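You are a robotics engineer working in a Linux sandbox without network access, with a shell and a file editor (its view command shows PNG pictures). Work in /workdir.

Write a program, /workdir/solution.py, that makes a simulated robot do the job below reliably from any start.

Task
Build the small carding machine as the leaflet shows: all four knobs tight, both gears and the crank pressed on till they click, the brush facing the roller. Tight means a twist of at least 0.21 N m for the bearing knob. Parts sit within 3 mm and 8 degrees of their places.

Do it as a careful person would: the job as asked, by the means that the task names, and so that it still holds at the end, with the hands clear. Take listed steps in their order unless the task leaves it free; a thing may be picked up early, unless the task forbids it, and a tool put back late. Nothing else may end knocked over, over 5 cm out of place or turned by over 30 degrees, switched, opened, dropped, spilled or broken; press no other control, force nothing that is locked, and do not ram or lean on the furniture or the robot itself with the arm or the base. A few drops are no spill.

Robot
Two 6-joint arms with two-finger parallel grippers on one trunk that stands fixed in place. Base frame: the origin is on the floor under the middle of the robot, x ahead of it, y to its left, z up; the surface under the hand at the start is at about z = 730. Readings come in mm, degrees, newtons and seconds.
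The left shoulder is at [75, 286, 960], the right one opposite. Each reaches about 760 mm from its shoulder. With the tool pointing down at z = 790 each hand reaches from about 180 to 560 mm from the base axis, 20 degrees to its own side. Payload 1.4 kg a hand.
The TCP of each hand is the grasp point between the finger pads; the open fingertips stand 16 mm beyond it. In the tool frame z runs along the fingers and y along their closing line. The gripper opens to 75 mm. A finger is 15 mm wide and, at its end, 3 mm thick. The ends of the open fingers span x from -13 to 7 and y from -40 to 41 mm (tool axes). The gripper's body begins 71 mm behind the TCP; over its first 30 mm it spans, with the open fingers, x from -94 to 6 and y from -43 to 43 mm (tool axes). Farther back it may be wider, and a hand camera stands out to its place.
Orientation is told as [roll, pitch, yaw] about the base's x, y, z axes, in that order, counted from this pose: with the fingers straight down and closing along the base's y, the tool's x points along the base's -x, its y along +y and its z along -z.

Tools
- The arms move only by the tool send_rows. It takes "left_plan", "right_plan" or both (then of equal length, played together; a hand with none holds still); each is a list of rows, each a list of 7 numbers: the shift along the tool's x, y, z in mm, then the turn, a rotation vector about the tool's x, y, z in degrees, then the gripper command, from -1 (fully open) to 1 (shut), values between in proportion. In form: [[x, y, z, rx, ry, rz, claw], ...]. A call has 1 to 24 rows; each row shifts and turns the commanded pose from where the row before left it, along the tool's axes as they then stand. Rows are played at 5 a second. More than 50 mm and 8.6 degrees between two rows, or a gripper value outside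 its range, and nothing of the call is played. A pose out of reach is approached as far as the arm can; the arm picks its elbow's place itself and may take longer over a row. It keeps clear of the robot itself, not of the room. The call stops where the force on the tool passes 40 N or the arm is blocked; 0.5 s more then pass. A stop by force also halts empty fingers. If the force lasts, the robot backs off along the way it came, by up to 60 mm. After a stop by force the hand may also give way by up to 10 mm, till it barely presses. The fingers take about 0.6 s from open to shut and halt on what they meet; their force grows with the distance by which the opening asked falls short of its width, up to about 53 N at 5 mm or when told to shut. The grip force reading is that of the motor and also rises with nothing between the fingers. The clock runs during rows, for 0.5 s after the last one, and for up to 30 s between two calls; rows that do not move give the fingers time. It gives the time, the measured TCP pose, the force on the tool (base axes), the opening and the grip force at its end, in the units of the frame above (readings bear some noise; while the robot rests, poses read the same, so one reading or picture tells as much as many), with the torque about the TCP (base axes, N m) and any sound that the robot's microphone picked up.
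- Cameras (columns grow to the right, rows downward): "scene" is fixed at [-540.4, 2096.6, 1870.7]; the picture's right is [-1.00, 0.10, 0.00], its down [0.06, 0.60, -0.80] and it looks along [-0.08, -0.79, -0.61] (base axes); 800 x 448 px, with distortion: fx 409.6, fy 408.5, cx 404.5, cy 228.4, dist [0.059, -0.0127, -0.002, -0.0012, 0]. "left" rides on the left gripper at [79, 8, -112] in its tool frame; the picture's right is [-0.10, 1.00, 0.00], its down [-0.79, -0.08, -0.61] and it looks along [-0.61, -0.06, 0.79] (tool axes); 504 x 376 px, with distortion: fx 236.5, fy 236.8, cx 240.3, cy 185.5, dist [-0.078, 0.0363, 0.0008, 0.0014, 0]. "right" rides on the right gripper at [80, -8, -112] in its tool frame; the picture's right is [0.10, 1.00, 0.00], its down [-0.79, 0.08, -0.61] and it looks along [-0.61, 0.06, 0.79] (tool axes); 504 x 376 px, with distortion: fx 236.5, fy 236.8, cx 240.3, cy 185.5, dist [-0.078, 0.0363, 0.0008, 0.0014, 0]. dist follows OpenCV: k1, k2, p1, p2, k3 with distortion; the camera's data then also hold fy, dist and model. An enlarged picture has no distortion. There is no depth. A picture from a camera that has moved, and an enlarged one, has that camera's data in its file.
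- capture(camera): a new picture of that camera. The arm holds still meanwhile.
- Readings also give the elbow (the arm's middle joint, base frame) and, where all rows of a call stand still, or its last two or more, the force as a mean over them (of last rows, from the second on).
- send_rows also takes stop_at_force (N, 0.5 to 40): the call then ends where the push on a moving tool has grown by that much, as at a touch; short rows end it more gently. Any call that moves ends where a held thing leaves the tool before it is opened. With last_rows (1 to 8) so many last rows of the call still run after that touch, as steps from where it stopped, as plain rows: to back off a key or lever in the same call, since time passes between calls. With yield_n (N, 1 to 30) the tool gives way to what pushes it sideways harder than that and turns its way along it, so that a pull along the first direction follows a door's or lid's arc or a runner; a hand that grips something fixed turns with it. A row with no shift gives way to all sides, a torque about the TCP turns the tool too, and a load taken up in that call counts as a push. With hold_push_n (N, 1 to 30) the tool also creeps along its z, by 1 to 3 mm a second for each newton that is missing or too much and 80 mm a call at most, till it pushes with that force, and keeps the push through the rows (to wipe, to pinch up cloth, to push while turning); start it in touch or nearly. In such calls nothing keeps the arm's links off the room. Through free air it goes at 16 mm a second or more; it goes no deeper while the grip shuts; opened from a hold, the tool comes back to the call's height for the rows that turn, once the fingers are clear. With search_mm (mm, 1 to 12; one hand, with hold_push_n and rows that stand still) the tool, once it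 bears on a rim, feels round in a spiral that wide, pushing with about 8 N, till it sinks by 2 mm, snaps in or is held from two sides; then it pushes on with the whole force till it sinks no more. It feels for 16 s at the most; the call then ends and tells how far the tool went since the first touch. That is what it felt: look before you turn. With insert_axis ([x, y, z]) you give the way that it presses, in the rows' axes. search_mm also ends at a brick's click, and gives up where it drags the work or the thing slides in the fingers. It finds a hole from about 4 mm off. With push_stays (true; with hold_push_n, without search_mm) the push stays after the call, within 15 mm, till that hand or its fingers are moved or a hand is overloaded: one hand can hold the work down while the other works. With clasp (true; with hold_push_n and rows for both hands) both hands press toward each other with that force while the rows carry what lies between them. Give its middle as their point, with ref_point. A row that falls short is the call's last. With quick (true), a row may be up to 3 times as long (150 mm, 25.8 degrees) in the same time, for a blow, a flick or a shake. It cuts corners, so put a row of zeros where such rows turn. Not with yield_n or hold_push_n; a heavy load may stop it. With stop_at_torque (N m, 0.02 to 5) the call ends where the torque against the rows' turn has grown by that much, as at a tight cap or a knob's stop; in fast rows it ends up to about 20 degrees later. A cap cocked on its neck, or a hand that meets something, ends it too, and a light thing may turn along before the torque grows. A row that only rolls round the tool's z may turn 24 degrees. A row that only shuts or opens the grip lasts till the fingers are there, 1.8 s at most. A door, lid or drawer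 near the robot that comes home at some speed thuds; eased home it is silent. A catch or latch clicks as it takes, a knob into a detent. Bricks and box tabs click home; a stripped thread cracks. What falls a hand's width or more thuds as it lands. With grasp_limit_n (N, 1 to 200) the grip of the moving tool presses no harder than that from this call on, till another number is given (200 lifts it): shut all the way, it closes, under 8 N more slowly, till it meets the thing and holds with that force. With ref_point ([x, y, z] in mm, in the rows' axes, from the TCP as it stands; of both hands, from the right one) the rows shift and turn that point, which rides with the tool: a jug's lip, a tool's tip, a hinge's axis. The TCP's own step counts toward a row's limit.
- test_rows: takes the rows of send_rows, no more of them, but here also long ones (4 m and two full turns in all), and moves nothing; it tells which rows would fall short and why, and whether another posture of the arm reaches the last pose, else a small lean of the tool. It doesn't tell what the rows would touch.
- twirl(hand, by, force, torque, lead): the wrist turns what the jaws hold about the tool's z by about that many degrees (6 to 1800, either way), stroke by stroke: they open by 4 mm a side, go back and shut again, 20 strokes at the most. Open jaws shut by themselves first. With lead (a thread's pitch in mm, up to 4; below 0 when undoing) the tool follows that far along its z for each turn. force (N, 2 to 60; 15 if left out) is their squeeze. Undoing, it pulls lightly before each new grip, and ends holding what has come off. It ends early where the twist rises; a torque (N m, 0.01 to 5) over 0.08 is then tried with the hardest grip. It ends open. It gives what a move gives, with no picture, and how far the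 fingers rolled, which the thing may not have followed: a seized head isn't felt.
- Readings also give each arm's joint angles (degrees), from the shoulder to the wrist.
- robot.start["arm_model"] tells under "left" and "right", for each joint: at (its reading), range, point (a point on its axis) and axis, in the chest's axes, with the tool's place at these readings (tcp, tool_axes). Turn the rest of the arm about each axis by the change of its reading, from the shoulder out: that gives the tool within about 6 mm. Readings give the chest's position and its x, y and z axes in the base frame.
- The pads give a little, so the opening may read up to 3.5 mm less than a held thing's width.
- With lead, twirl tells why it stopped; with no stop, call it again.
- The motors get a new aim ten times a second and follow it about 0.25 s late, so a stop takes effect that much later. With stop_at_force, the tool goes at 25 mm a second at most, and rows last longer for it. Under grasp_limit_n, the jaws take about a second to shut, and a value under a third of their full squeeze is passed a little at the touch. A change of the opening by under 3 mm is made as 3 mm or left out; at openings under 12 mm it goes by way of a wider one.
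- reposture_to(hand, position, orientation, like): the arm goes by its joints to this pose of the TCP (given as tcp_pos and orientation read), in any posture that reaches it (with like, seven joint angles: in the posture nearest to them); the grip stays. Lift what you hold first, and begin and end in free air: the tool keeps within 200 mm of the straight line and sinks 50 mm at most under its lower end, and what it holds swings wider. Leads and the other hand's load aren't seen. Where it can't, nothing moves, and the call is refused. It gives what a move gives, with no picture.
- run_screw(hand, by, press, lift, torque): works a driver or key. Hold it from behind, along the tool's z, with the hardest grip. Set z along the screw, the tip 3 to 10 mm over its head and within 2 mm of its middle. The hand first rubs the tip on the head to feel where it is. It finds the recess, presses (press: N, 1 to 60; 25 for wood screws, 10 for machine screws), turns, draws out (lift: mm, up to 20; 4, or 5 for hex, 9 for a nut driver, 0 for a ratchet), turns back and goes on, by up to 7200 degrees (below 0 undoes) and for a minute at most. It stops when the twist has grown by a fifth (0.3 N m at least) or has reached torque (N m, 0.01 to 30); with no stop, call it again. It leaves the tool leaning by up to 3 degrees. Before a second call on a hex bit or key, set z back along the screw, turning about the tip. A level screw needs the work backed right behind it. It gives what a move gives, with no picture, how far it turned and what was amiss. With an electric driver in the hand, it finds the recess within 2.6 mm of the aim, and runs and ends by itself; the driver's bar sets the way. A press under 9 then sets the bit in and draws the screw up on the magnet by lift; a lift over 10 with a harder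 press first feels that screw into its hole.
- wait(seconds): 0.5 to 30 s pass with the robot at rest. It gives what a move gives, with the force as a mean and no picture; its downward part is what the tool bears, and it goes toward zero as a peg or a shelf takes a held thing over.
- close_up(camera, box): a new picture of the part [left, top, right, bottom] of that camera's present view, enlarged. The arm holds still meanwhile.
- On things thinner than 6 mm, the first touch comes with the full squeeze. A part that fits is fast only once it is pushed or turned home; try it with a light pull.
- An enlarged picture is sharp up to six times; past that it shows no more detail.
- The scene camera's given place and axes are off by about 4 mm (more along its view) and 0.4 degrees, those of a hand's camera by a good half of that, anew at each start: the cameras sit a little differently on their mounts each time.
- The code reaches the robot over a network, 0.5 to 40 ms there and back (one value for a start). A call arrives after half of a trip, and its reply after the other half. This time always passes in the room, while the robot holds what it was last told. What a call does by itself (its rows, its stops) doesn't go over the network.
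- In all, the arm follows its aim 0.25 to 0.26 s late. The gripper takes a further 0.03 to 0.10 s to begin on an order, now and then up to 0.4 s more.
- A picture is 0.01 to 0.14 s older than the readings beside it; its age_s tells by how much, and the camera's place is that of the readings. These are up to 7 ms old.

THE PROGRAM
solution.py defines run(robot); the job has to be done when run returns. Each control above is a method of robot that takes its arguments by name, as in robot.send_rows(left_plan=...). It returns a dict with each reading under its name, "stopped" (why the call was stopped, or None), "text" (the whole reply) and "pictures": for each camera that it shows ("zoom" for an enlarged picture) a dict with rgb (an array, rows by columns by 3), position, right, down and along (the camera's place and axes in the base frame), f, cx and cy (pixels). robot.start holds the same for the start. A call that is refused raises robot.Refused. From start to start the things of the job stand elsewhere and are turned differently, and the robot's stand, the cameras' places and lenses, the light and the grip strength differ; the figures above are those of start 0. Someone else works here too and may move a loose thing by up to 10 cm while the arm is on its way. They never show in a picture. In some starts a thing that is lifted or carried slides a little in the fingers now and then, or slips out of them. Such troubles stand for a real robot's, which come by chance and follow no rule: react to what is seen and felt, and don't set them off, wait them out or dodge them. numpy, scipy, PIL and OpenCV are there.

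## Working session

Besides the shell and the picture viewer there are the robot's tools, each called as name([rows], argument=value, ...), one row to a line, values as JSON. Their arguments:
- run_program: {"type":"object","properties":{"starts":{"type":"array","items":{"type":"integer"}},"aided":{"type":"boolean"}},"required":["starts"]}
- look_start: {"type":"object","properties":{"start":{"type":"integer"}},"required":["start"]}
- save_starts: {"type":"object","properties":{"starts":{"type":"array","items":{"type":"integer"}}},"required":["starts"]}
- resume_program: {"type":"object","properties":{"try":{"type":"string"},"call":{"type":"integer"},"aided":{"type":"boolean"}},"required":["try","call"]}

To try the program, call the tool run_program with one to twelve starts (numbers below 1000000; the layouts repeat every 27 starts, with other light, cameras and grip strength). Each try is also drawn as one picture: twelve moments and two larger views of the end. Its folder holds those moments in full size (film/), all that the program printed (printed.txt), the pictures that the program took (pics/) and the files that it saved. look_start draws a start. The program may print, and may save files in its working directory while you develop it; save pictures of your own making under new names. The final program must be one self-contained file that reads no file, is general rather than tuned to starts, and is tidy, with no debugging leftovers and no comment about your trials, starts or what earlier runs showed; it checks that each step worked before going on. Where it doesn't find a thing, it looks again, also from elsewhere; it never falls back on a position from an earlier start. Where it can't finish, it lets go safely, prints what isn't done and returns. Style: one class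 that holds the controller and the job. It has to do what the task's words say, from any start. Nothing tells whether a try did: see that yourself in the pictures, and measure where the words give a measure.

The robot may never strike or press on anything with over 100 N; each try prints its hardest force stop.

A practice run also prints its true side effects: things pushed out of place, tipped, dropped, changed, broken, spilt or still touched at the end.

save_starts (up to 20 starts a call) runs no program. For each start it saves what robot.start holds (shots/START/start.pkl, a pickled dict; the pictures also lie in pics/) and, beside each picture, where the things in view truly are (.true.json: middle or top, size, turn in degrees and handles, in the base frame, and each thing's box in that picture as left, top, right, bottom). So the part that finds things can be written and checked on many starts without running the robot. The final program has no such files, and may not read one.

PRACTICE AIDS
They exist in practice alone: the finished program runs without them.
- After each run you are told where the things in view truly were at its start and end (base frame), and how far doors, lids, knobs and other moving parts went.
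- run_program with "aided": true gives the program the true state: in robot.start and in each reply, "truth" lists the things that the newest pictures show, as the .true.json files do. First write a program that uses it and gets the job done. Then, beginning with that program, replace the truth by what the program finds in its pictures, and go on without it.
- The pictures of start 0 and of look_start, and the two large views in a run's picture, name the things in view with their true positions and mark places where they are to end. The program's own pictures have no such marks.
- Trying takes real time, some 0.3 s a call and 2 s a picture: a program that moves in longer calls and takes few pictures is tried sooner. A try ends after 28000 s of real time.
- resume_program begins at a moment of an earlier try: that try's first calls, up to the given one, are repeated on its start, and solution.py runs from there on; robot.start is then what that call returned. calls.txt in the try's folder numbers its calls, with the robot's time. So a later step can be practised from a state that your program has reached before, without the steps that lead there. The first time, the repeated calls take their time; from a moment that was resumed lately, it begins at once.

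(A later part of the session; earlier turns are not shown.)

```bash
cd /workdir; cat dev/src/a_geometry.py dev/src/b_shapes.py dev/src/c_kit.py
```

```text
"""Builds the small carding machine with two arms and their hand cameras.

Every thing on the bench is described by boxes and rods. A Kalman filter fits their edges to the
pictures, and so keeps both the places of the things and the errors of the arms' readings up to date.
Grips and paths are chosen against the same shapes. Lengths are in mm, angles in degrees.
"""
import contextlib
import itertools
import re
from types import SimpleNamespace

import cv2
import numpy as np
from scipy.ndimage import gaussian_filter1d, maximum_filter1d
from scipy.spatial import ConvexHull
from scipy.spatial.distance import cdist
from scipy.spatial.transform import Rotation

X, Y, Z = np.eye(3)
DOWN = np.diag([-1.0, 1.0, -1.0])
CUBE = np.array(list(itertools.product((-1.0, 1.0), repeat=3)))


# ---------------------------------------------------------------- poses

def spin(axis, degrees):
    """Rotation matrices about coordinate axis 0, 1 or 2."""
    angle = np.radians(degrees)
    i, j = (axis + 1) % 3, (axis + 2) % 3
    R = np.zeros(np.shape(angle) + (3, 3))
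    R[..., axis, axis] = 1
    R[..., i, i] = R[..., j, j] = np.cos(angle)
    R[..., j, i] = np.sin(angle)
    R[..., i, j] = -np.sin(angle)
    return R


def pose(p=(0, 0, 0), R=np.eye(3)):
    T = np.zeros(np.broadcast_shapes(np.shape(p)[:-1], np.shape(R)[:-2]) + (4, 4))
    T[..., :3, :3], T[..., :3, 3], T[..., 3, 3] = R, p, 1
    return T


def inverse(T):
    R = np.swapaxes(T[..., :3, :3], -1, -2)
    return pose(-(R @ T[..., :3, 3:])[..., 0], R)


def carry(T, points):
    """Points (n, 3) moved by one pose or by a stack of poses."""
    return np.asarray(points, float) @ np.swapaxes(T[..., :3, :3], -1, -2) + T[..., None, :3, 3]


def turning(vector):
    return Rotation.from_rotvec(vector, degrees=True).as_matrix()


def nudged(T, change):
    """The pose shifted by change[:3] and turned about its own origin by change[3:]."""
    change = np.asarray(change, float)
    return pose(T[..., :3, 3] + change[..., :3], turning(change[..., 3:]) @ T[..., :3, :3])


def shifted(T, shift):
    return pose(T[..., :3, 3] + shift, T[..., :3, :3])


def difference(A, B):
    """The change that nudges pose A into pose B."""
    turn = Rotation.from_matrix(B[..., :3, :3] @ np.swapaxes(A[..., :3, :3], -1, -2))
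    return np.concatenate([B[..., :3, 3] - A[..., :3, 3], turn.as_rotvec(degrees=True)], -1)


def length(v):
    return np.sqrt((np.asarray(v) ** 2).sum(-1))


def unit(v):
    return v / np.maximum(length(v), 1e-9)[..., None]


def grid(*values):
    return [g.ravel() for g in np.meshgrid(*values, indexing='ij')]


def twists(origin, axes=np.eye(3)):
    """Columns: motion at the base origin for unit shifts along, then unit turns about, the axes."""
    turns = np.radians(axes.T)
    return np.block([[axes, np.cross(origin, turns).T], [np.zeros((3, 3)), turns.T]])


# ---------------------------------------------------------------- arms

SIDE = {'left': 1, 'right': -1}
OTHER = {'left': 'right', 'right': 'left'}
JOINT_LOW = np.array([-148, -88, 2, -88, 2, -118.0])
JOINT_HIGH = np.array([173, 118, 175, 88, 178, 118.0])
SHOULDER = np.array([60, 300, 960.0])
SHOULDER_OUT, UPPER_ARM, FOREARM, WRIST = 20, 264, np.array([245, 0, 60.0]), 74
WRIST_TO_TCP = np.array([44, 0, 166.3])
FULL_OPENING = 75
STIFFNESS = np.radians([80, 80, 80, 10, 10, 10])  # N m for each degree that a joint is held off its aim


def forward(hand, q):
    """Tool poses for joint angles (..., 6), with a point on each joint's axis and those axes."""
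    side, q = SIDE[hand], np.moveaxis(np.asarray(q, float), -1, 0)
    swing = spin(2, -side * q[0])
    upper = swing @ spin(1, q[1])
    fore = upper @ spin(1, q[2] - 90)
    pitch = fore @ spin(1, q[3])
    yaw = pitch @ spin(2, side * (q[4] - 90))
    R = yaw @ spin(0, -side * q[5]) @ spin(1, 90)
    base = SHOULDER * [1, side, 1] + 0 * swing[..., 0]
    shoulder = base + SHOULDER_OUT * swing[..., 0]
    elbow = shoulder + UPPER_ARM * upper[..., 2]
    wrist = elbow + fore @ FOREARM
    centre = wrist + WRIST * pitch[..., 0]
    points = np.stack([base, shoulder, elbow, wrist, centre, centre], -2)
    across = swing[..., 1]
    axes = np.stack([-side * swing[..., 2], across, across, across, side * pitch[..., 2], -side * yaw[..., 0]], -2)
    return pose(centre + R @ WRIST_TO_TCP, R), points, axes


def backward(hand, T):
    """Joint angles for tool poses, and how much room (about mm) is left to the limits of the arm."""
    side, R = SIDE[hand], T[..., :3, :3]
    centre = T[..., :3, 3] - R @ WRIST_TO_TCP - SHOULDER * [1, side, 1]
    swing = np.degrees(np.arctan2(centre[..., 1], centre[..., 0]))
    M = spin(2, -swing) @ R @ spin(1, -90)
    pitch = np.arctan2(-M[..., 2, 0], M[..., 0, 0])
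    yaw = np.degrees(np.arcsin(np.clip(M[..., 1, 0], -1, 1)))
    roll = np.degrees(np.arctan2(-M[..., 1, 2], M[..., 1, 1]))
    out = length(centre[..., :2]) - SHOULDER_OUT - WRIST * np.cos(pitch)
    up = centre[..., 2] + WRIST * np.sin(pitch)
    span, a, b = np.hypot(out, up), UPPER_ARM, length(FOREARM)
    lean = np.degrees(np.arctan2(out, up) - np.arccos(np.clip((a * a + span ** 2 - b * b) / (2 * a * span), -1, 1)))
    bend = np.degrees(np.arccos(np.clip((span ** 2 - a * a - b * b) / (2 * a * b), -1, 1))
                      + np.arctan2(FOREARM[2], FOREARM[0]))
    q = np.stack([-side * swing, lean, bend, np.degrees(pitch) - lean - bend + 90, 90 + side * yaw, -side * roll], -1)
    return q, np.minimum(a + b - span, slack(q))


def slack(q):
    """How much room (about mm) joint angles leave to the stretched arm and to the joints' limits."""
    free = np.minimum(q - JOINT_LOW, JOINT_HIGH - q) - [6, 6, 0, 6, 20, 6]
    bend = np.radians(q[..., 2]) - np.arctan2(FOREARM[2], FOREARM[0])
    return np.minimum((UPPER_ARM + length(FOREARM)) * (1 - np.cos(np.maximum(bend, 0) / 2)), 4 * free.min(-1))


def strain(room):
    """The cost of working with little room: an arm that is nearly stretched follows its aim badly."""
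    return 25 / room + (19 / room) ** 4


def weight_torques(hand, q):
    """Rough torque (N m) of the arm's own weight about each joint."""
    tool, points, axes = forward(hand, q)
    links = (points[..., 1:5, :] + points[..., 2:6, :]) / 2
    centres = np.concatenate([links, carry(tool, [[-35, 0, -90]])], -2)
    newtons = np.array([14, 10, 4.5, 4, 7.0])
    beyond = np.arange(5) >= np.arange(6)[:, None] - 1
    arms = ((centres[..., None, :, :] - points[..., None, :]) * (newtons * beyond)[..., None]).sum(-2)
    return (np.cross(arms, -Z) * axes).sum(-1) / 1000


def hand_outline(opening):
    """Convex pieces of a hand in its tool frame, as corner points."""
    finger = np.array([[7.5, 0, 17], [7.5, 4, 17], [-7.5, 0, 17], [-7.5, 4, 17], [8, 0, -66], [8, 27, -66],
                       [8, 25, -48], [-58, 0, -41], [-58, 20, -41], [-58, 0, -66]]) + [0, opening / 2 - 0.5, 0]
    knuckle = np.array(list(itertools.product((-95, -50), (opening / 2 - 12, opening / 2 + 20), (-52, -66))))
    body = np.array(list(itertools.product((-95, 8), (-48, 48), (-62, -100))))
    return [finger, finger * [1, -1, 1], knuckle, knuckle * [1, -1, 1], body]


def hand_spheres():
    """Spheres (x, y, z, radius, finger side) that fill a shut hand in its tool frame."""
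    rows = [(14, 1.8, (-5, 0, 5)), (7, 2.4, (-10, -3, 4.5)), (-1, 3.2, (-17, -7, 4)), (-10, 4.2, (-24, -15, -6, 3)),
            (-22, 6.5, (-33, -21, -10, 1)), (-36, 9.5, (-43, -28, -14, -2)), (-52, 12.5, (-50, -35, -20, -5))]
    spheres = [(x, side * r, z, r, side) for z, r, xs in rows for x in xs for side in (1, -1)]
    spheres += [(x, side * 6, -63, 13, side) for x in (-82, -66) for side in (1, -1)]
    spheres += [(x, y, -78, 16, 0) for x in (-79, -55, -31, -8) for y in (-29, 0, 29)]
    spheres += [(-44, 0, z, 32, 0) for z in (-110, -140, -170, -195)] + [(-81, 0, -102, 19, 0)]
    spheres += [(x, 0, -125, 12, 0) for x in (0, 20, 40, 60)] + [(89, y, -122, 17, 0) for y in (-8, 8)]
    return np.array(spheres, float)


HAND_SPHERES = hand_spheres()


def hand_centres(opening):
    return HAND_SPHERES[:, :3] + np.multiply.outer(opening, HAND_SPHERES[:, 4:] * Y / 2)


def arm_spheres(hand, q):
    """Centres and radii of spheres round the links, from the wrist back to the shoulder."""
    _, points, axes = forward(hand, q)
    shoulder, elbow, wrist, centre = (points[..., k, :] for k in (1, 2, 3, 4))
    centres = [centre + 72 * SIDE[hand] * axes[..., 4, :]] + [wrist + s * (centre - wrist) for s in (0, 0.6)]
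    centres += [wrist + s * (elbow - wrist) for s in (0.25, 0.5, 0.75, 1)]
    centres += [elbow + s * (shoulder - elbow) for s in (0.25, 0.5, 0.75)]
    return np.stack(centres, -2), np.array([44, 44, 44, 42, 45, 50, 55, 50, 50, 50.0])


# ---------------------------------------------------------------- shapes

# The tones of each stuff where it faces the light, where it is in shade, and their spread.
STUFFS = {
    'board': ((4.61, -0.09, 0.15), (4.00, -0.07, 0.14), (0.25, 0.035, 0.03)),
    'bench': ((4.89, 0.35, 0.54), (4.40, 0.38, 0.56), (0.22, 0.05, 0.09)),
    'oak': ((5.09, 0.27, 0.49), (4.62, 0.34, 0.59), (0.26, 0.07, 0.07)),
    'pale': ((5.29, 0.13, 0.33), (4.71, 0.24, 0.44), (0.25, 0.065, 0.06)),
    'cream': ((5.43, 0.03, 0.18), (4.93, 0.13, 0.30), (0.22, 0.05, 0.08)),
    'brown': ((4.57, 0.36, 0.31), (3.92, 0.37, 0.39), (0.26, 0.055, 0.06)),
    'red': ((4.65, 0.84, 0.32), (4.07, 0.85, 0.40), (0.30, 0.11, 0.08)),
    'yellow': ((4.85, 0.25, 1.00), (4.61, 0.29, 1.29), (0.30, 0.07, 0.28)),
    'brass': ((4.95, 0.23, 0.80), (4.07, 0.38, 1.09), (0.36, 0.13, 0.25)),
    'black': ((4.35, 0.05, 0.06), (3.65, 0.08, 0.13), (0.36, 0.055, 0.055)),
    'steel': ((5.05, 0.08, 0.10), (4.60, 0.18, 0.27), (0.33, 0.08, 0.12)),
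    'card': ((5.02, -0.06, 0.02), (4.65, 0.01, 0.09), (0.28, 0.045, 0.045)),
    'label': ((4.50, -0.10, 0.30), (4.10, -0.22, 0.43), (0.35, 0.12, 0.10)),
    'hole': ((4.30, 0.30, 0.45), (3.30, 0.30, 0.45), (0.55, 0.20, 0.30)),
    'any': ((5.00, 0.15, 0.20), (4.20, 0.25, 0.35), (0.70, 0.30, 0.40)),
}
STUFF = {name: k for k, name in enumerate(STUFFS)}
STUFF_TONES, STUFF_SPREAD = np.split(np.float32(list(STUFFS.values())), [2], axis=1)
UNMIX = np.float32(np.linalg.cholesky(np.linalg.inv([[1, -0.3, -0.3], [-0.3, 1, 0.55], [-0.3, 0.55, 1]])))
BOARD_COLOUR = np.array([90, 100, 85.0])


def tones(rgb):
    """Brightness and two hues of colours, on a logarithmic scale."""
    r, g, b = np.moveaxis(np.log(np.asarray(rgb, np.float32) + 10), -1, 0)
    return np.stack([(r + g + b) / 3, r - g, g - b], -1)


def mismatch(tone, stuff):
    """Squared distances of tones from a stuff in the light and in shade (the last axis)."""
    off = (tone[..., None, :] - STUFF_TONES[stuff]) / STUFF_SPREAD[stuff]
    return (np.square(off.reshape(-1, 3) @ UNMIX) @ np.ones(3, np.float32)).reshape(off.shape[:-1])


def box(stuff, x, y, z, fillet=0.8, sharp=1.0):
    """A box between the limits x, y, z; sharp tells how far its edges can be trusted (0: not drawn)."""
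    low, high = np.array([x, y, z], float).T
    return SimpleNamespace(stuff=STUFF[stuff], axis=-1, low=low, high=high, fillet=fillet, sharp=sharp)


def rod(stuff, axis, centre, radius, ends, fillet=0.4, sharp=1.0):
    """A cylinder along a coordinate axis; centre holds the other two coordinates."""
    limits = [(c - radius, c + radius) for c in centre]
    limits.insert(axis, ends)
    shape = box(stuff, *limits, fillet, sharp)
    shape.axis = axis
    return shape


def mark(at):
    """Limits of a shape without thickness, such as a label or the mouth of a hole."""
    return at - 0.05, at + 0.05


def edge_samples(shape):
    """Yields each edge as points, tangents, the normals of its two faces, and the radius it is rounded to."""
    middle, half = (shape.low + shape.high) / 2, (shape.high - shape.low) / 2
    flat = half.min() < 0.2
    fillet = 0 if flat else shape.fillet
    axes = np.eye(3)

    def along(a):
        count = int(np.clip(2 * half[a] / 0.8, 2, 200))
        return middle + np.outer(np.linspace(-1, 1, count) * max(half[a] - fillet - 0.6, 0.1), axes[a])

    if shape.axis < 0:
        for a, s, t in itertools.product(range(3), (-1, 1), (-1, 1)):
            i, j = (a + 1) % 3, (a + 2) % 3
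            if half[a] < 1 or (half[i] < 0.2 and s < 0) or (half[j] < 0.2 and t < 0):
                continue
            m, n = s * axes[i], t * axes[j]
            points = along(a) + m * (half[i] - fillet) + n * (half[j] - fillet)
            if flat:
                m = n = m if half[j] < 0.2 else n
            yield points, axes[a], m, n, fillet
        return
    a, i, j = shape.axis, (shape.axis + 1) % 3, (shape.axis + 2) % 3
    angle = np.linspace(0, 2 * np.pi, int(np.clip(8 * half[i], 24, 200)), endpoint=False)
    outward = np.outer(np.cos(angle), axes[i]) + np.outer(np.sin(angle), axes[j])
    for end in (1,) if flat else (1, -1):
        points = middle + outward * (half[i] - fillet) + end * axes[a] * (half[a] - fillet)
        yield points, np.cross(axes[a], outward), outward, outward if flat else end * axes[a], fillet
    if half[a] > 1:
        for way in (1, -1):
            yield along(a), way * axes[a], np.zeros(3), np.zeros(3), half[i]


def skin_samples(shape, spacing):
    """Yields each face as points, their normals and the area that each stands for."""
    middle, half = (shape.low + shape.high) / 2, (shape.high - shape.low) / 2
    cells = np.clip(np.rint(2 * half / spacing), 1 if shape.axis < 0 else 2, 60)
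    for a, side in itertools.product(range(3), (-1, 1)):
        spots = np.stack(grid(*[[side] if k == a else (2 * np.arange(n) + 1) / n - 1 for k, n in enumerate(cells)]), 1)
        normals = np.tile(side * np.eye(3)[a], (len(spots), 1))
        if shape.axis >= 0:
            radial = spots * (np.arange(3) != shape.axis)
            spots += unit(radial) * np.abs(radial).max(1, keepdims=True) - radial
            normals = normals if a == shape.axis else unit(radial)
        yield middle + spots * half, normals, np.full(len(spots), 4 * half.prod() / half[a] / len(spots))


def make_model(shapes, guises=(np.eye(3),), notches=None):
    """Tables of a rigid thing's shapes, edges and skin; guises are turns after which it looks much the same."""
    model = SimpleNamespace(shapes=shapes, guises=guises, notches=notches)
    low, high = np.array([s.low for s in shapes]), np.array([s.high for s in shapes])
    model.middle, model.half = (low + high) / 2, (high - low) / 2
    model.stuff = np.array([s.stuff for s in shapes])
    model.round = np.array([(np.arange(3) != s.axis) & (s.axis >= 0) for s in shapes], float)
    model.radius = (model.half * model.round).max(1)
    model.solid = model.half.min(1) > 0.2
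    model.centre, model.extent = (low.min(0) + high.max(0)) / 2, (high.max(0) - low.min(0)) / 2
    edges = [(k, s, *edge) for k, s in enumerate(shapes) if s.sharp for edge in edge_samples(s)]
    columns = []
    for number, (k, shape, points, tangent, m, n, radius) in enumerate(edges):
        step = length(points[1] - points[0])
        vectors = [np.broadcast_to(v, points.shape) for v in (points, tangent, m, n)]
        numbers = (radius, step, shape.sharp, k, number, np.arange(len(points)))
        columns.append(vectors + [np.broadcast_to(v, len(points)) for v in numbers])
    names = 'point tangent first second radius step sharp shape edge place'.split()
    model.edges = {name: np.concatenate(column) for name, column in zip(names, zip(*columns))}
    beside = distance(model, model.edges['point'] + 1.2 * model.edges['first'])
    inlaid = (model.edges['radius'] > 0) | (model.edges['sharp'] == 1) | (beside < 0.3)
    model.edges = {name: column[inlaid] for name, column in model.edges.items()}
    model.hull = np.concatenate([
        (points + radius * (m + n))[np.unique(np.linspace(0, len(points) - 1, len(points) // 10 + 2).astype(int))]
        for s, solid in zip(shapes, model.solid) if solid for points, _, m, n, radius in edge_samples(s) if m.any()])
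    model.hull = model.hull[np.unique(np.rint(model.hull / 2), axis=0, return_index=True)[1]]
    coloured = [s for s, solid in zip(shapes, model.solid) if s.stuff == STUFF['board']
                or solid and s.stuff not in (STUFF['any'], STUFF['bench'])]
    spacing = np.sqrt(sum(area.sum() for s in coloured for _, _, area in skin_samples(s, 99)) / 400)
    faces = [(*face, np.full(len(face[0]), s.stuff)) for s in coloured for face in skin_samples(s, spacing)]
    point, normal, area, stuff = map(np.concatenate, zip(*faces))
    bare = distance(model, point + 0.5 * normal) > 0
    model.skin = SimpleNamespace(point=point[bare], normal=normal[bare], area=area[bare], stuff=stuff[bare])
    model.cloud = np.r_[model.hull[::len(model.hull) // 150 + 1], model.skin.point[::5]]
    return model


def cast(model, origin, rays):
    """For rays from one origin: how many ray lengths ahead each shape is entered (inf: missed)."""
    offset = origin - model.middle
    with np.errstate(all='ignore'):
        slope = 1 / np.where(np.abs(rays) < 1e-9, 1e-9, rays)[:, None]
        centre, spread = -offset * slope, model.half * np.abs(slope)
        enter, leave = (centre - spread).max(2), (centre + spread).min(2)
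        a, b = rays ** 2 @ model.round.T, rays @ (offset * model.round).T
        root = np.sqrt(b * b - a * ((offset ** 2 * model.round).sum(1) - model.radius ** 2))
        enter = np.where(model.radius > 0, np.maximum(enter, (-b - root) / a), enter)
        leave = np.where(model.radius > 0, np.minimum(leave, (-b + root) / a), leave)
        return np.where((enter < leave) & (enter > 0), enter, np.inf)


def distance(model, points, beyond=90.0):
    """Signed distance of points (n, 3) to the solid shapes of a model, as far as it is less than beyond."""
    nearest = np.full(len(points), beyond)
    x, y, z = np.ascontiguousarray(points.T)
    for k in np.flatnonzero(model.solid):
        middle, half = model.middle[k], model.half[k]
        near = np.flatnonzero((np.abs(z - middle[2]) < half[2] + beyond) & (np.abs(y - middle[1]) < half[1] + beyond)
                              & (np.abs(x - middle[0]) < half[0] + beyond))
        offset = points[near] - middle
        gap = np.abs(offset) - half
        if model.radius[k]:
            gap = np.stack([length(offset * model.round[k]) - model.radius[k], gap[:, model.round[k].argmin()]], 1)
        nearest[near] = np.minimum(nearest[near], length(np.maximum(gap, 0)) + np.minimum(gap.max(1), 0))
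    return nearest


# ---------------------------------------------------------------- the kit

def bench_shapes():
    """The board with its holders and what stands round it, from the middle of the board's top."""
    shapes = [
        box('board', (-165, 165), (-440, 440), mark(0)),
        box('bench', (-165, 165), (-440, 440), (-9, 0), sharp=0),
        box('bench', (-200, 600), (-570, 1000), (-45, -9), sharp=0),
        box('any', (198, 420), (-225, 238), (-9, 71), sharp=0),
        box('any', (206, 420), (-212, 212), (71, 130), sharp=0),
        box('any', (245, 420), (-212, 212), (130, 200), sharp=0),
        box('any', (290, 420), (-212, 212), (200, 340), sharp=0),
        box('any', (-900, 600), (-700, -620), (-700, 900), sharp=0),
        box('pale', (-66, -44), (-6, 16), (0, 52)),
        box('pale', (-70, -40), (-140, -110), (0, 26.5)),
        box('hole', (-61, -49), (-131, -119), mark(26.5)),
        box('pale', (-53.5, -28.5), (-297, -263), (0, 22)),
    ]
    shapes += [box('pale', x, (208, 300), (0, 27)) for x in ((-76.5, -71.5), (-58.5, -53.5))]
    shapes += [box('pale', x, (-220.5, -180), (0, 9.5)) for x in ((-66.5, -61.5), (-48.5, -43.5))]
    for x, (y, z) in itertools.product(((44, 52), (128, 136)), ((257.5, 55), (-262.5, 25))):
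        shapes.append(box('pale', x, (y - 14, y + 14), (0, z)))
        shapes += [box('pale', x, ends, (z, z + 6)) for ends in ((y - 14, y - 5.5), (y + 5.5, y + 14))]
    shapes += [rod('pale', 2, (-130, y), 7, (0, 8), sharp=0) for y in (-90, -140, -190, -240)]
    return shapes


def frame_shapes():
    """The machine's base, from the point on the board under the middle of its four studs."""
    shapes = [
        box('black', (-50, 50), (-148, 183), (0, 8), sharp=0),
        box('oak', (-52, 52), (-150, 185), (8, 22), fillet=2),
        box('oak', (-20, 20), (85, 160), (22, 48)),
        box('pale', (-14, 14), (-144, -116), (22, 62)),
        box('hole', (-6, 6), (-136, -124), mark(62)),
        box('pale', (34, 50), (164, 180), (22, 74)),
        rod('hole', 2, (42, 172), 2.4, mark(74)),
        box('label', mark(-49), (-131, -59), (38, 51)),
    ]
    shapes += [box('oak', (x - 9, x + 9), (-148, 124), (22, 66)) for x in (-40, 40)]
    shapes += [rod('steel', 2, at, 3, (66, 113), fillet=1.5) for at in itertools.product((-40, 40), (-108, 108))]
    shapes += [rod('brass', 2, (0, y), 3.5, (48, 57), fillet=2) for y in (95, 150)]
    return shapes


def bar_model(stuff, height, notched):
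    """A bearing block or cap from its middle, lying along y; notched is +1 for notches on top."""
    top = height / 2
    shapes = [box(stuff, (-9, 9), (-121, 121), (-top, top))]
    shapes += [rod('hole', 2, (0, y), 3.5, mark(z)) for y in (-108, 108) for z in (-top, top)]
    for y in (-40.5, 40.5):
        shapes.append(box(stuff, (-9, 9), (y - 5.4, y + 5.4), mark(notched * top), sharp=0.5))
        shapes += [rod(stuff, 0, (y, notched * top), 5.4, mark(x), sharp=0.5) for x in (-9, 9)]
    across = [(x, y, top, 0, 0, 1) for x in (-6, -2, 2, 6) for y in (-4, -2, 0, 2, 4)]
    mouths = [(9 * side, y, top - depth, side, 0, 0) for side in (-1, 1)
              for y, depth in ((-3, 1.5), (-1, 1.5), (1, 1.5), (3, 1.5), (-2, 3), (0, 3), (2, 3), (0, 4.2))]
    notch = np.array(across + mouths) * [1, 1, notched, 1, 1, notched]
    notches = np.concatenate([notch + [0, y, 0, 0, 0, 0] for y in (-40.5, 40.5)])
    return make_model(shapes, spin(1, [0, 90, 180, 270]), SimpleNamespace(point=notches[:, :3], normal=notches[:, 3:]))


def chute_shapes():
    shapes = [box('cream', (-26, 26), (-56, 56), (0, 6))]
    shapes += [box('cream', x, (-56, 56), (6, 20)) for x in ((-26, -22), (22, 26))]
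    return shapes + [rod('hole', 2, (0, y), 3.9, mark(z)) for y in (-27.5, 27.5) for z in (0, 6)]


def roller_shapes(radius, tip):
    """A roller from the middle of its drum, with the long end of its axle toward -x."""
    return [rod('card', 0, (0, 0), radius + 4, (-24, 24), sharp=0), rod('pale', 0, (0, 0), radius, (-27, 27), fillet=1.5),
            rod('brass', 0, (0, 0), 12.8, mark(-27)), rod('steel', 0, (0, 0), 5, (-54, 52)),
            rod('steel', 0, (0, 0), 3.5, (-tip, -54), fillet=1)]


def gear_shapes(radius):
    shapes = [rod('yellow', 0, (0, 0), radius, (-5, 5), sharp=0.3)]
    for x in (-5, 5):
        shapes += [rod('brass', 0, (0, 0), 7.8, mark(x), sharp=0.5), rod('hole', 0, (0, 0), 4.6, mark(1.02 * x))]
    return shapes


def crank_shapes():
    """The crank from the middle of its hub, with the arm up and the handle toward -x."""
    return [rod('black', 0, (0, 0), 11.5, (-6, 6)), box('black', (-4.5, 3), (-6.7, 6.7), (0, 62), fillet=1.5),
            rod('pale', 0, (0, 55.5), 8.2, (-42.5, -5), fillet=5, sharp=0.6)]


def knob_shapes():
    return [rod('brass', 2, (0, 0), 7.3, (0, 21)), rod('black', 2, (0, 0), 14, (21, 33), fillet=1, sharp=0.5),
            rod('brass', 2, (0, 0), 6.6, mark(33)), rod('hole', 2, (0, 0), 3.9, mark(33.1))]


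def washer_shapes():
    return [rod('brass', 2, (0, 0), 10.9, (0, 4))] + [rod('hole', 2, (0, 0), 4.1, mark(z)) for z in (0, 4)]


def pick_shapes():
    """The batt pick from the lower end of its handle."""
    return [rod('brown', 2, (0, 0), 7.1, (0, 54), fillet=4, sharp=0.6), rod('steel', 2, (0, 0), 1.5, (-50, 0))]


def brush_shapes():
    """The brush from the root of its peg, with the bristles toward +y."""
    return [box('red', (-5.3, 5.3), (-5.3, 5.3), (-26, 0)), box('red', (-24, 24), (-8, 7.7), (0, 50), fillet=1.5),
            box('black', (-20.5, 20.5), (7.7, 31.5), (9, 30.5), sharp=0.3)]


MODELS = {
    'bench': make_model(bench_shapes()),
    'frame': make_model(frame_shapes()),
    'block': bar_model('pale', 16, 1),
    'cap': bar_model('brown', 14, -1),
    'chute': make_model(chute_shapes(), spin(1, [0, 180])),
    'small roller': make_model(roller_shapes(18, 65), spin(2, [0, 180])),
    'large roller': make_model(roller_shapes(48, 78), spin(2, [0, 180])),
    'washer': make_model(washer_shapes()),
    'knob': make_model(knob_shapes()),
    'large gear': make_model(gear_shapes(60.5)),
    'small gear': make_model(gear_shapes(22)),
    'crank': make_model(crank_shapes()),
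    'pick': make_model(pick_shapes()),
    'brush': make_model(brush_shapes()),
}

TRUNK = make_model([rod('black', 2, (0, 0), 75, (0, 1800)), box('black', (-300, 173), (-440, 440), (794, 862)),
                    rod('black', 2, (60, 300), 64, (862, 1020)), rod('black', 2, (60, -300), 64, (862, 1020))])

# The room that gears and crank need in front of the frame.
FORECOURT = make_model([box('pale', (-145, -52), (-90, 100), (0, 80))])

BOARD_HEIGHT = 739
FRAME_HOME = pose([95, -15, 0])

# Where the board's holders keep their parts.
HOLDERS = [('small roller', (90, -262.5, 29)), ('large roller', (90, 257.5, 59)), ('large gear', (-65, 253.3, 59.5)),
           ('small gear', (-55, -200.5, 20.5)), ('crank', (-41, -280, 11.5)), ('pick', (-55, 5, 52))]
LOOSE = ['chute', 'brush'] + 2 * ['block'] + 2 * ['cap'] + 4 * ['knob']
HOLDERS += [('washer', (-130, y, 8)) for y in (-90, -140, -190, -240)]
```

```bash
cd /workdir; cat dev/src/c_kit2.py dev/src/d_state.py
```

```text
# ---------------------------------------------------------------- grips and seats

SPARE = 10  # by so much the fingers stand wider than the part before and after a grip
BACK_OFF = 32  # from so far behind the grip the hand comes in
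HOVER = 12  # so far short of the first touch a part is lined up with its seat
KNOB_OPENING = 42  # the fingers swing back round a knob at this width
PITCH = 1.0
TWIST = 0.35  # N m at which a knob is left; it is tight from 0.21 on
FEEL = 2.5  # N with which a part feels for its seat
STRADDLE = 12  # the fingers' width when they press a part along an axle
HOLD_DOWN = 25  # N with which one hand holds the frame down while the other presses
PUSHES = (27, 33)  # N with which a part is pressed on, till it clicks
DRAG = 6  # N with which a hand starts to draw one end of the frame
HANDOVER = 8  # what passing a part from hand to hand costs when grips are compared
TOO_COSTLY = 60  # from this cost on, a part is rather laid down nearer first
LEANS = np.array([0, -8, 8, -16, 16, -24, 24])  # a distant part is taken askew, and rights itself between the fingers


def pinch(spot, axis, width, depths, cost=0.0, both_ways=False):
    """Grips that close along a coordinate axis on a spot, from all round; depth is the spot's z in the tool."""
    square = np.roll(np.eye(3), axis - 1, 0)
    return [(pose(spot, square @ spin(1, pitch) @ spin(2, roll)) @ pose(-depth * Z), width, cost + 0.3 * (depth - depths[0]))
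            for pitch in range(0, 360, 10) for roll in (0, 180)[:1 + both_ways] for depth in depths]


def askew(tools, lean):
    """Tool poses leaned toward one finger, about the middle of the pads."""
    return tools @ pose(8 * Z, spin(0, lean)) @ pose(-8 * Z)


def make_grips(kind, turns, *pinches):
    """All grips on a part. Those that differ only by one of the part's own symmetries form a family."""
    model = MODELS[kind]
    tool, width, cost = map(np.array, zip(*itertools.chain(*pinches)))
    centres = carry(tool, hand_centres(width + 5))
    gap = distance(model, centres.reshape(-1, 3)).reshape(len(tool), -1) - HAND_SPHERES[:, 3]
    fits, count = np.flatnonzero(gap.min(1) > 1), len(turns)
    return SimpleNamespace(tool=(turns[:, None] @ tool[fits]).reshape(-1, 4, 4), width=np.tile(width[fits], count),
                           cost=np.tile(cost[fits], count), turns=turns)


def symmetries(axis, step, flip=None):
    """Turns about an axis, and also upside down about the point flip."""
    turns = pose(R=spin(axis, np.arange(0, 360, step)))
    if flip is None:
        return turns
    return np.concatenate([turns, turns @ pose(flip, spin((axis + 1) % 3, 180)) @ inverse(pose(flip))])


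def bar_grips(kind, height):
    places = [(0, 0, 18), (25, 0, 18), (55, 0, 18), (80, 0, 18), (0, 2, height), (65, 2, height), (88, 2, height)]
    return make_grips(kind, symmetries(2, 180), *[pinch((0, y, 0), axis, width, (11.5, 15), (y / 45) ** 2, True)
                                                  for y, axis, width in places])


GRIPS = {
    'block': bar_grips('block', 16),
    'cap': bar_grips('cap', 14),
    'chute': make_grips('chute', symmetries(2, 180), *[pinch((0, y, 13), 0, 52, (10,), y / 40, True) for y in (0, 22, 44)],
                        *[pinch((24, y, 15), 0, 4, (12,), 3, True) for y in (-25, 0, 25)]),
    'small roller': make_grips('small roller', symmetries(0, 20), pinch((0, 0, 0), 1, 48.5, (4, 8), 2),
                               *[pinch((0, 0, r), 0, 60, (8,), 0, True) for r in (13.5, 16)]),
    'large roller': make_grips('large roller', symmetries(0, 20), *[pinch((0, 0, r), 0, 54, (8,), 0, True) for r in (24, 36)]),
    'washer': make_grips('washer', symmetries(2, 20, 2 * Z), pinch((0, 0, 2), 1, 21.8, (11, 13, 15))),
    'knob': make_grips('knob', symmetries(2, 15), pinch((0, 0, 27), 1, 28, (8, 12)), pinch((0, 0, 9), 1, 14.6, (10,), 4)),
    'large gear': make_grips('large gear', symmetries(0, 20, 0 * Z), pinch((0, 0, 36), 0, 10, (8,)), pinch((0, 0, 48), 0, 10, (8,), 1)),
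    'small gear': make_grips('small gear', symmetries(0, 20, 0 * Z), pinch((0, 0, 0), 1, 43, (10, 13)), pinch((0, 0, 15), 0, 10, (10,))),
    'crank': make_grips('crank', symmetries(0, 360), pinch((0, 0, 0), 1, 23, (11, 13), 0, True), pinch((-1, 0, 32), 1, 13.4, (10,), 0, True),
                        pinch((-1, 0, 32), 0, 7.5, (8,), 1, True), *[pinch((x, 0, 55.5), axis, 16.4, (10,), 2, True) for x in (-20, -30) for axis in (1, 2)]),
    'pick': make_grips('pick', symmetries(2, 15), pinch((0, 0, 36), 1, 14.2, (6, 11)), pinch((0, 0, 16), 1, 14.2, (6, 11), 1)),
    'brush': make_grips('brush', symmetries(2, 360), *[pinch((0, 0, z), 0, 48, (8, 12), 0, True) for z in (14, 38)],
                        *[pinch((x, 0, 42), 1, 15.7, (10,), 2, True) for x in (-14, 0, 14)],
                        *[pinch((0, 0, -14), axis, 10.6, (10,), 3, True) for axis in (0, 1)]),
}


# The frame is drawn along the board by its near studs.
NEAR_STUDS = np.array([[-40, 108, 0], [-40, -108, 0.0]])
STUD_GRIPS = np.array([turn @ tool for turn in symmetries(2, 20) for z in (88, 108) for tool, _, _ in pinch((0, 0, z), 1, 6, (12,))])


def seat(name, kind, place, entry, spots, way=Z, turn=np.eye(3), rest=0, axle=None):
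    """A part's place on the frame. Its spots meet the frame when it is still entry short of there, along way."""
    return SimpleNamespace(name=name, kind=kind, home=pose(place, turn), entry=entry, way=way, rest=rest, axle=axle,
                           spots=np.array(spots, float), part=None)


def leaflet():
    """The seats in the order in which they are filled."""
    rails = {'far': 40, 'near': -40}
    studs = {f'{rail} {end}': (x, y) for rail, x in rails.items() for end, y in (('left', 108), ('right', -108))}
    return [
        seat('feed chute', 'chute', (0, 122.5, 48), 9, [(0, -27.5, 0), (0, 27.5, 0)]),
        *[seat(f'{rail} block', 'block', (x, 0, 74), 47, [(0, -108, -8), (0, 108, -8)]) for rail, x in rails.items()],
        seat('large roller', 'large roller', (0, -40.5, 82), 6, [(-40, 0, -5), (40, 0, -5)]),
        seat('small roller', 'small roller', (0, 40.5, 82), 6, [(-40, 0, -5), (40, 0, -5)]),
        *[seat(f'{rail} cap', 'cap', (x, 0, 89), 31, [(0, -108, -7), (0, 108, -7)]) for rail, x in rails.items()],
        *[seat(f'{stud} washer', 'washer', (*at, 96), 17, [(0, 0, 0)]) for stud, at in studs.items()],
        *[seat(f'{stud} knob', 'knob', (*at, 100), 13, [(0, 0, 0)], rest=6) for stud, at in studs.items()],
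        seat('large gear', 'large gear', (-59, 40.5, 82), 10.5, [(5, 0, 0)], -X, rest=3.5, axle=4),
        seat('small gear', 'small gear', (-59, -40.5, 82), 24, [(5, 0, 0)], -X, rest=13, axle=3),
        seat('crank', 'crank', (-71, -40.5, 82), 13, [(6, 0, 0)], -X, spin(0, 180), rest=3.5, axle=3),
        seat('pick', 'pick', (42, 172, 74), 50, [(0, 0, -50)]),
        seat('brush', 'brush', (0, -130, 62), 26, [(0, 0, -26)]),
    ]
# ---------------------------------------------------------------- the controller and the job

# An arm's part of the filter state: joint offsets, joint flex per N m, arm mount, camera mount, and what holds
# for the present posture only: the joints' play and a shift of the tool.
OFFSET, FLEX, BASE, MOUNT, PLAY, SHIFT = (slice(k, k + 6) for k in range(0, 36, 6))
PASSING = slice(PLAY.start, None)
USUAL_FLEX = np.array([0, 0.05, 0.05, 0.5, 0.7, 0.7])
ARM_DOUBT = np.r_[[1.5, 1.5, 1.5, 3, 3, 3], 0.4 * USUAL_FLEX + 0.001, [3.0] * 3, [1.2] * 3, [1.6] * 3, [0.3] * 3,
                  [0.1, 0.07, 0.07, 0.13, 0.13, 0.15], [1.1] * 3]

TRIES = 6  # how often a seat is tried before the job is given up
FOUND = 0.55  # the share of its edges that must show for a thing to count as seen
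SLIP = np.array([1.2, 0.15, 1.2, 0.4, 2.5, 0.4])  # how a held part may have moved in the fingers between two looks
BUDGE = np.array([0.6, 0.6, 0, 0, 0, 0.15])  # how the frame may have moved after a touch


class Trouble(Exception):
    """A step did not go as planned."""


class CardingMachineBuilder:
    def __init__(self, robot):
        self.robot = robot
        self.reading = robot.start
        self.random = np.random.default_rng(0)
        self.things = []
        self.seats = leaflet()
        self.clicked = False
        self.cov = np.zeros((0, 0))
        self.arms = {}
        for hand in SIDE:
            lens = robot.start['pictures'][hand]
            read = self.read_pose(hand)
            self.arms[hand] = SimpleNamespace(
                slot=self.new_slot(ARM_DOUBT), errors=np.zeros(len(ARM_DOUBT)), lens=lens, gain=np.ones(3),
                mount=inverse(read) @ self.picture_pose(lens), aim=read, sag=np.zeros(6), claw=-1.0, load=None, width=0.0,
                joints=self.read_joints(hand))
        self.bench = self.add_thing('bench', None, np.eye(4), [25, 30, 3, 0.1, 0.1, 3])
        self.frame = self.add_thing('frame', self.bench, FRAME_HOME, [1, 1, 0.1, 0.05, 0.05, 0.3])
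        for kind, place in HOLDERS:
            self.add_thing(kind, self.bench, pose(place), [0.7, 0.7, 0.3, 1, 1, 1])

    # ------------------------------------------------------------ what is believed

    def new_slot(self, doubt):
        start = len(self.cov)
        self.cov = np.pad(self.cov, (0, len(doubt)))
        self.cov[start:, start:] = np.diag(np.square(doubt))
        return slice(start, len(self.cov))

    def add_thing(self, kind, parent, local, doubt):
        """Enter a thing that rides on parent: a thing, a hand's name, or None for the room."""
        thing = SimpleNamespace(kind=kind, model=MODELS[kind], parent=parent, local=local, slot=self.new_slot(doubt),
                                lost=True, checked=True, left_at=None, support=0.0, mass=0.0, evidence=0.0)
        self.things.append(thing)
        return thing

    def believe(self, thing, parent, local, doubt):
        """Replace what is known of a thing's place."""
        thing.parent, thing.local, thing.lost = parent, local, False
        self.cov[thing.slot] = self.cov[:, thing.slot] = 0
        self.loosen(thing, doubt)

    def loosen(self, thing, doubt, pivot=None):
        """Add doubt along and about the parent's axes; the turns are about the pivot or the thing's origin."""
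        spread = np.diag(np.array(doubt, float))
        if pivot is not None:
            spread[:3, 3:] = np.cross(np.radians(spread[3:, 3:]), thing.local[:3, 3] - pivot).T
        self.cov[thing.slot, thing.slot] += spread @ spread.T

    def mistrust(self, hand):
        """Allow for the tool standing much farther from its readings than is usual."""
        entries = np.arange(len(self.cov))[self.arms[hand].slot][PASSING]
        self.cov[entries, entries] += np.square(4 * ARM_DOUBT[PASSING])

    def read_pose(self, hand):
        R = Rotation.from_euler('xyz', self.reading[hand + '_orientation'], degrees=True).as_matrix()
        return pose(self.reading[hand + '_tcp_pos'], R @ DOWN)

    def read_joints(self, hand):
        return np.delete(self.reading[hand + '_joint angles'], 2)

    def opening(self, hand):
        return self.reading[hand + '_width']

    @staticmethod
    def picture_pose(picture):
        u, _, vt = np.linalg.svd(np.column_stack([picture['right'], picture['down'], picture['along']]))
        return pose(picture['position'], u @ vt)

    def joint_error(self, hand, q):
        errors = self.arms[hand].errors
        return errors[OFFSET] + errors[PLAY] + (USUAL_FLEX + errors[FLEX]) * weight_torques(hand, q)

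    def base_error(self, hand):
        shoulder, errors = pose(SHOULDER * [1, SIDE[hand], 1]), self.arms[hand].errors
        return shifted(nudged(shoulder, errors[BASE]), errors[SHIFT]) @ inverse(shoulder)

    def tool_at(self, hand, q):
        return self.base_error(hand) @ forward(hand, q)[0]

    def joints_for(self, hand, tools):
        """True joint angles for true tool poses, and the room that is left, also to what the robot reads."""
        q, room = backward(hand, inverse(self.base_error(hand)) @ tools)
        return q, np.minimum(room, slack(q - self.arms[hand].errors[OFFSET]))

    def joints(self, hand):
        q = self.read_joints(hand)
        return q + self.joint_error(hand, q)

    def where(self, what):
        """The true pose of a thing or of a hand's tool."""
        if what is None:
            return np.eye(4)
        if isinstance(what, str):
            read, true = forward(what, [self.read_joints(what), self.joints(what)])[0]
            return self.base_error(what) @ true @ inverse(read) @ self.read_pose(what)
        return self.where(what.parent) @ what.local

    def sensitivity(self, what):
        """How a thing or a tool moves with each entry of the filter state, as twists."""
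        M = np.zeros((6, len(self.cov)))
        if isinstance(what, str):
            _, points, axes = forward(what, self.joints(what))
            each = np.radians(np.c_[np.cross(points, axes), axes]).T
            flex = each * weight_torques(what, self.read_joints(what))
            M[:, self.arms[what].slot] = np.c_[each, flex, twists(points[0]), np.zeros((6, 6)), each, np.eye(6, 3)]
        elif what is not None:
            parent = self.where(what.parent)
            M = self.sensitivity(what.parent)
            M[:, what.slot] = twists((parent @ what.local)[:3, 3], parent[:3, :3])
        return M

    def camera(self, hand):
        arm = self.arms[hand]
        return self.where(hand) @ nudged(arm.mount, arm.errors[MOUNT])

    def camera_sensitivity(self, hand):
        M = self.sensitivity(hand)
        M[:, self.arms[hand].slot][:, MOUNT] = twists(self.camera(hand)[:3, 3], self.where(hand)[:3, :3])
        return M

    def correct(self, change):
        for arm in self.arms.values():
            arm.errors = arm.errors + change[arm.slot]
        for thing in self.things:
            if change[thing.slot].any():
                thing.local = nudged(thing.local, change[thing.slot])

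    def snapshot(self):
        return self.cov.copy(), [a.errors for a in self.arms.values()], [t.local for t in self.things]

    def restore(self, snapshot):
        self.cov = snapshot[0].copy()
        for arm, errors in zip(self.arms.values(), snapshot[1]):
            arm.errors = errors
        for thing, local in zip(self.things, snapshot[2]):
            thing.local = local

    def take_reading(self, reply):
        """Keep a move's readings. What was learned for one posture fades as the joints turn."""
        self.reading = reply
        self.clicked |= 'snap' in reply.get('heard', '')
        for hand, arm in self.arms.items():
            q = self.read_joints(hand)
            travel = np.abs(q - arm.joints)
            keep = np.exp(-np.r_[travel / 6 + travel.max() / 30, [travel[:3].max() / 60] * 3])
            entries = np.arange(len(self.cov))[arm.slot][PASSING]
            arm.joints, arm.errors = q, arm.errors.copy()
            arm.errors[PASSING] *= keep
            self.cov[entries] *= keep[:, None]
            self.cov[:, entries] *= keep
            self.cov[entries, entries] += (1 - keep ** 2) * ARM_DOUBT[PASSING] ** 2
```

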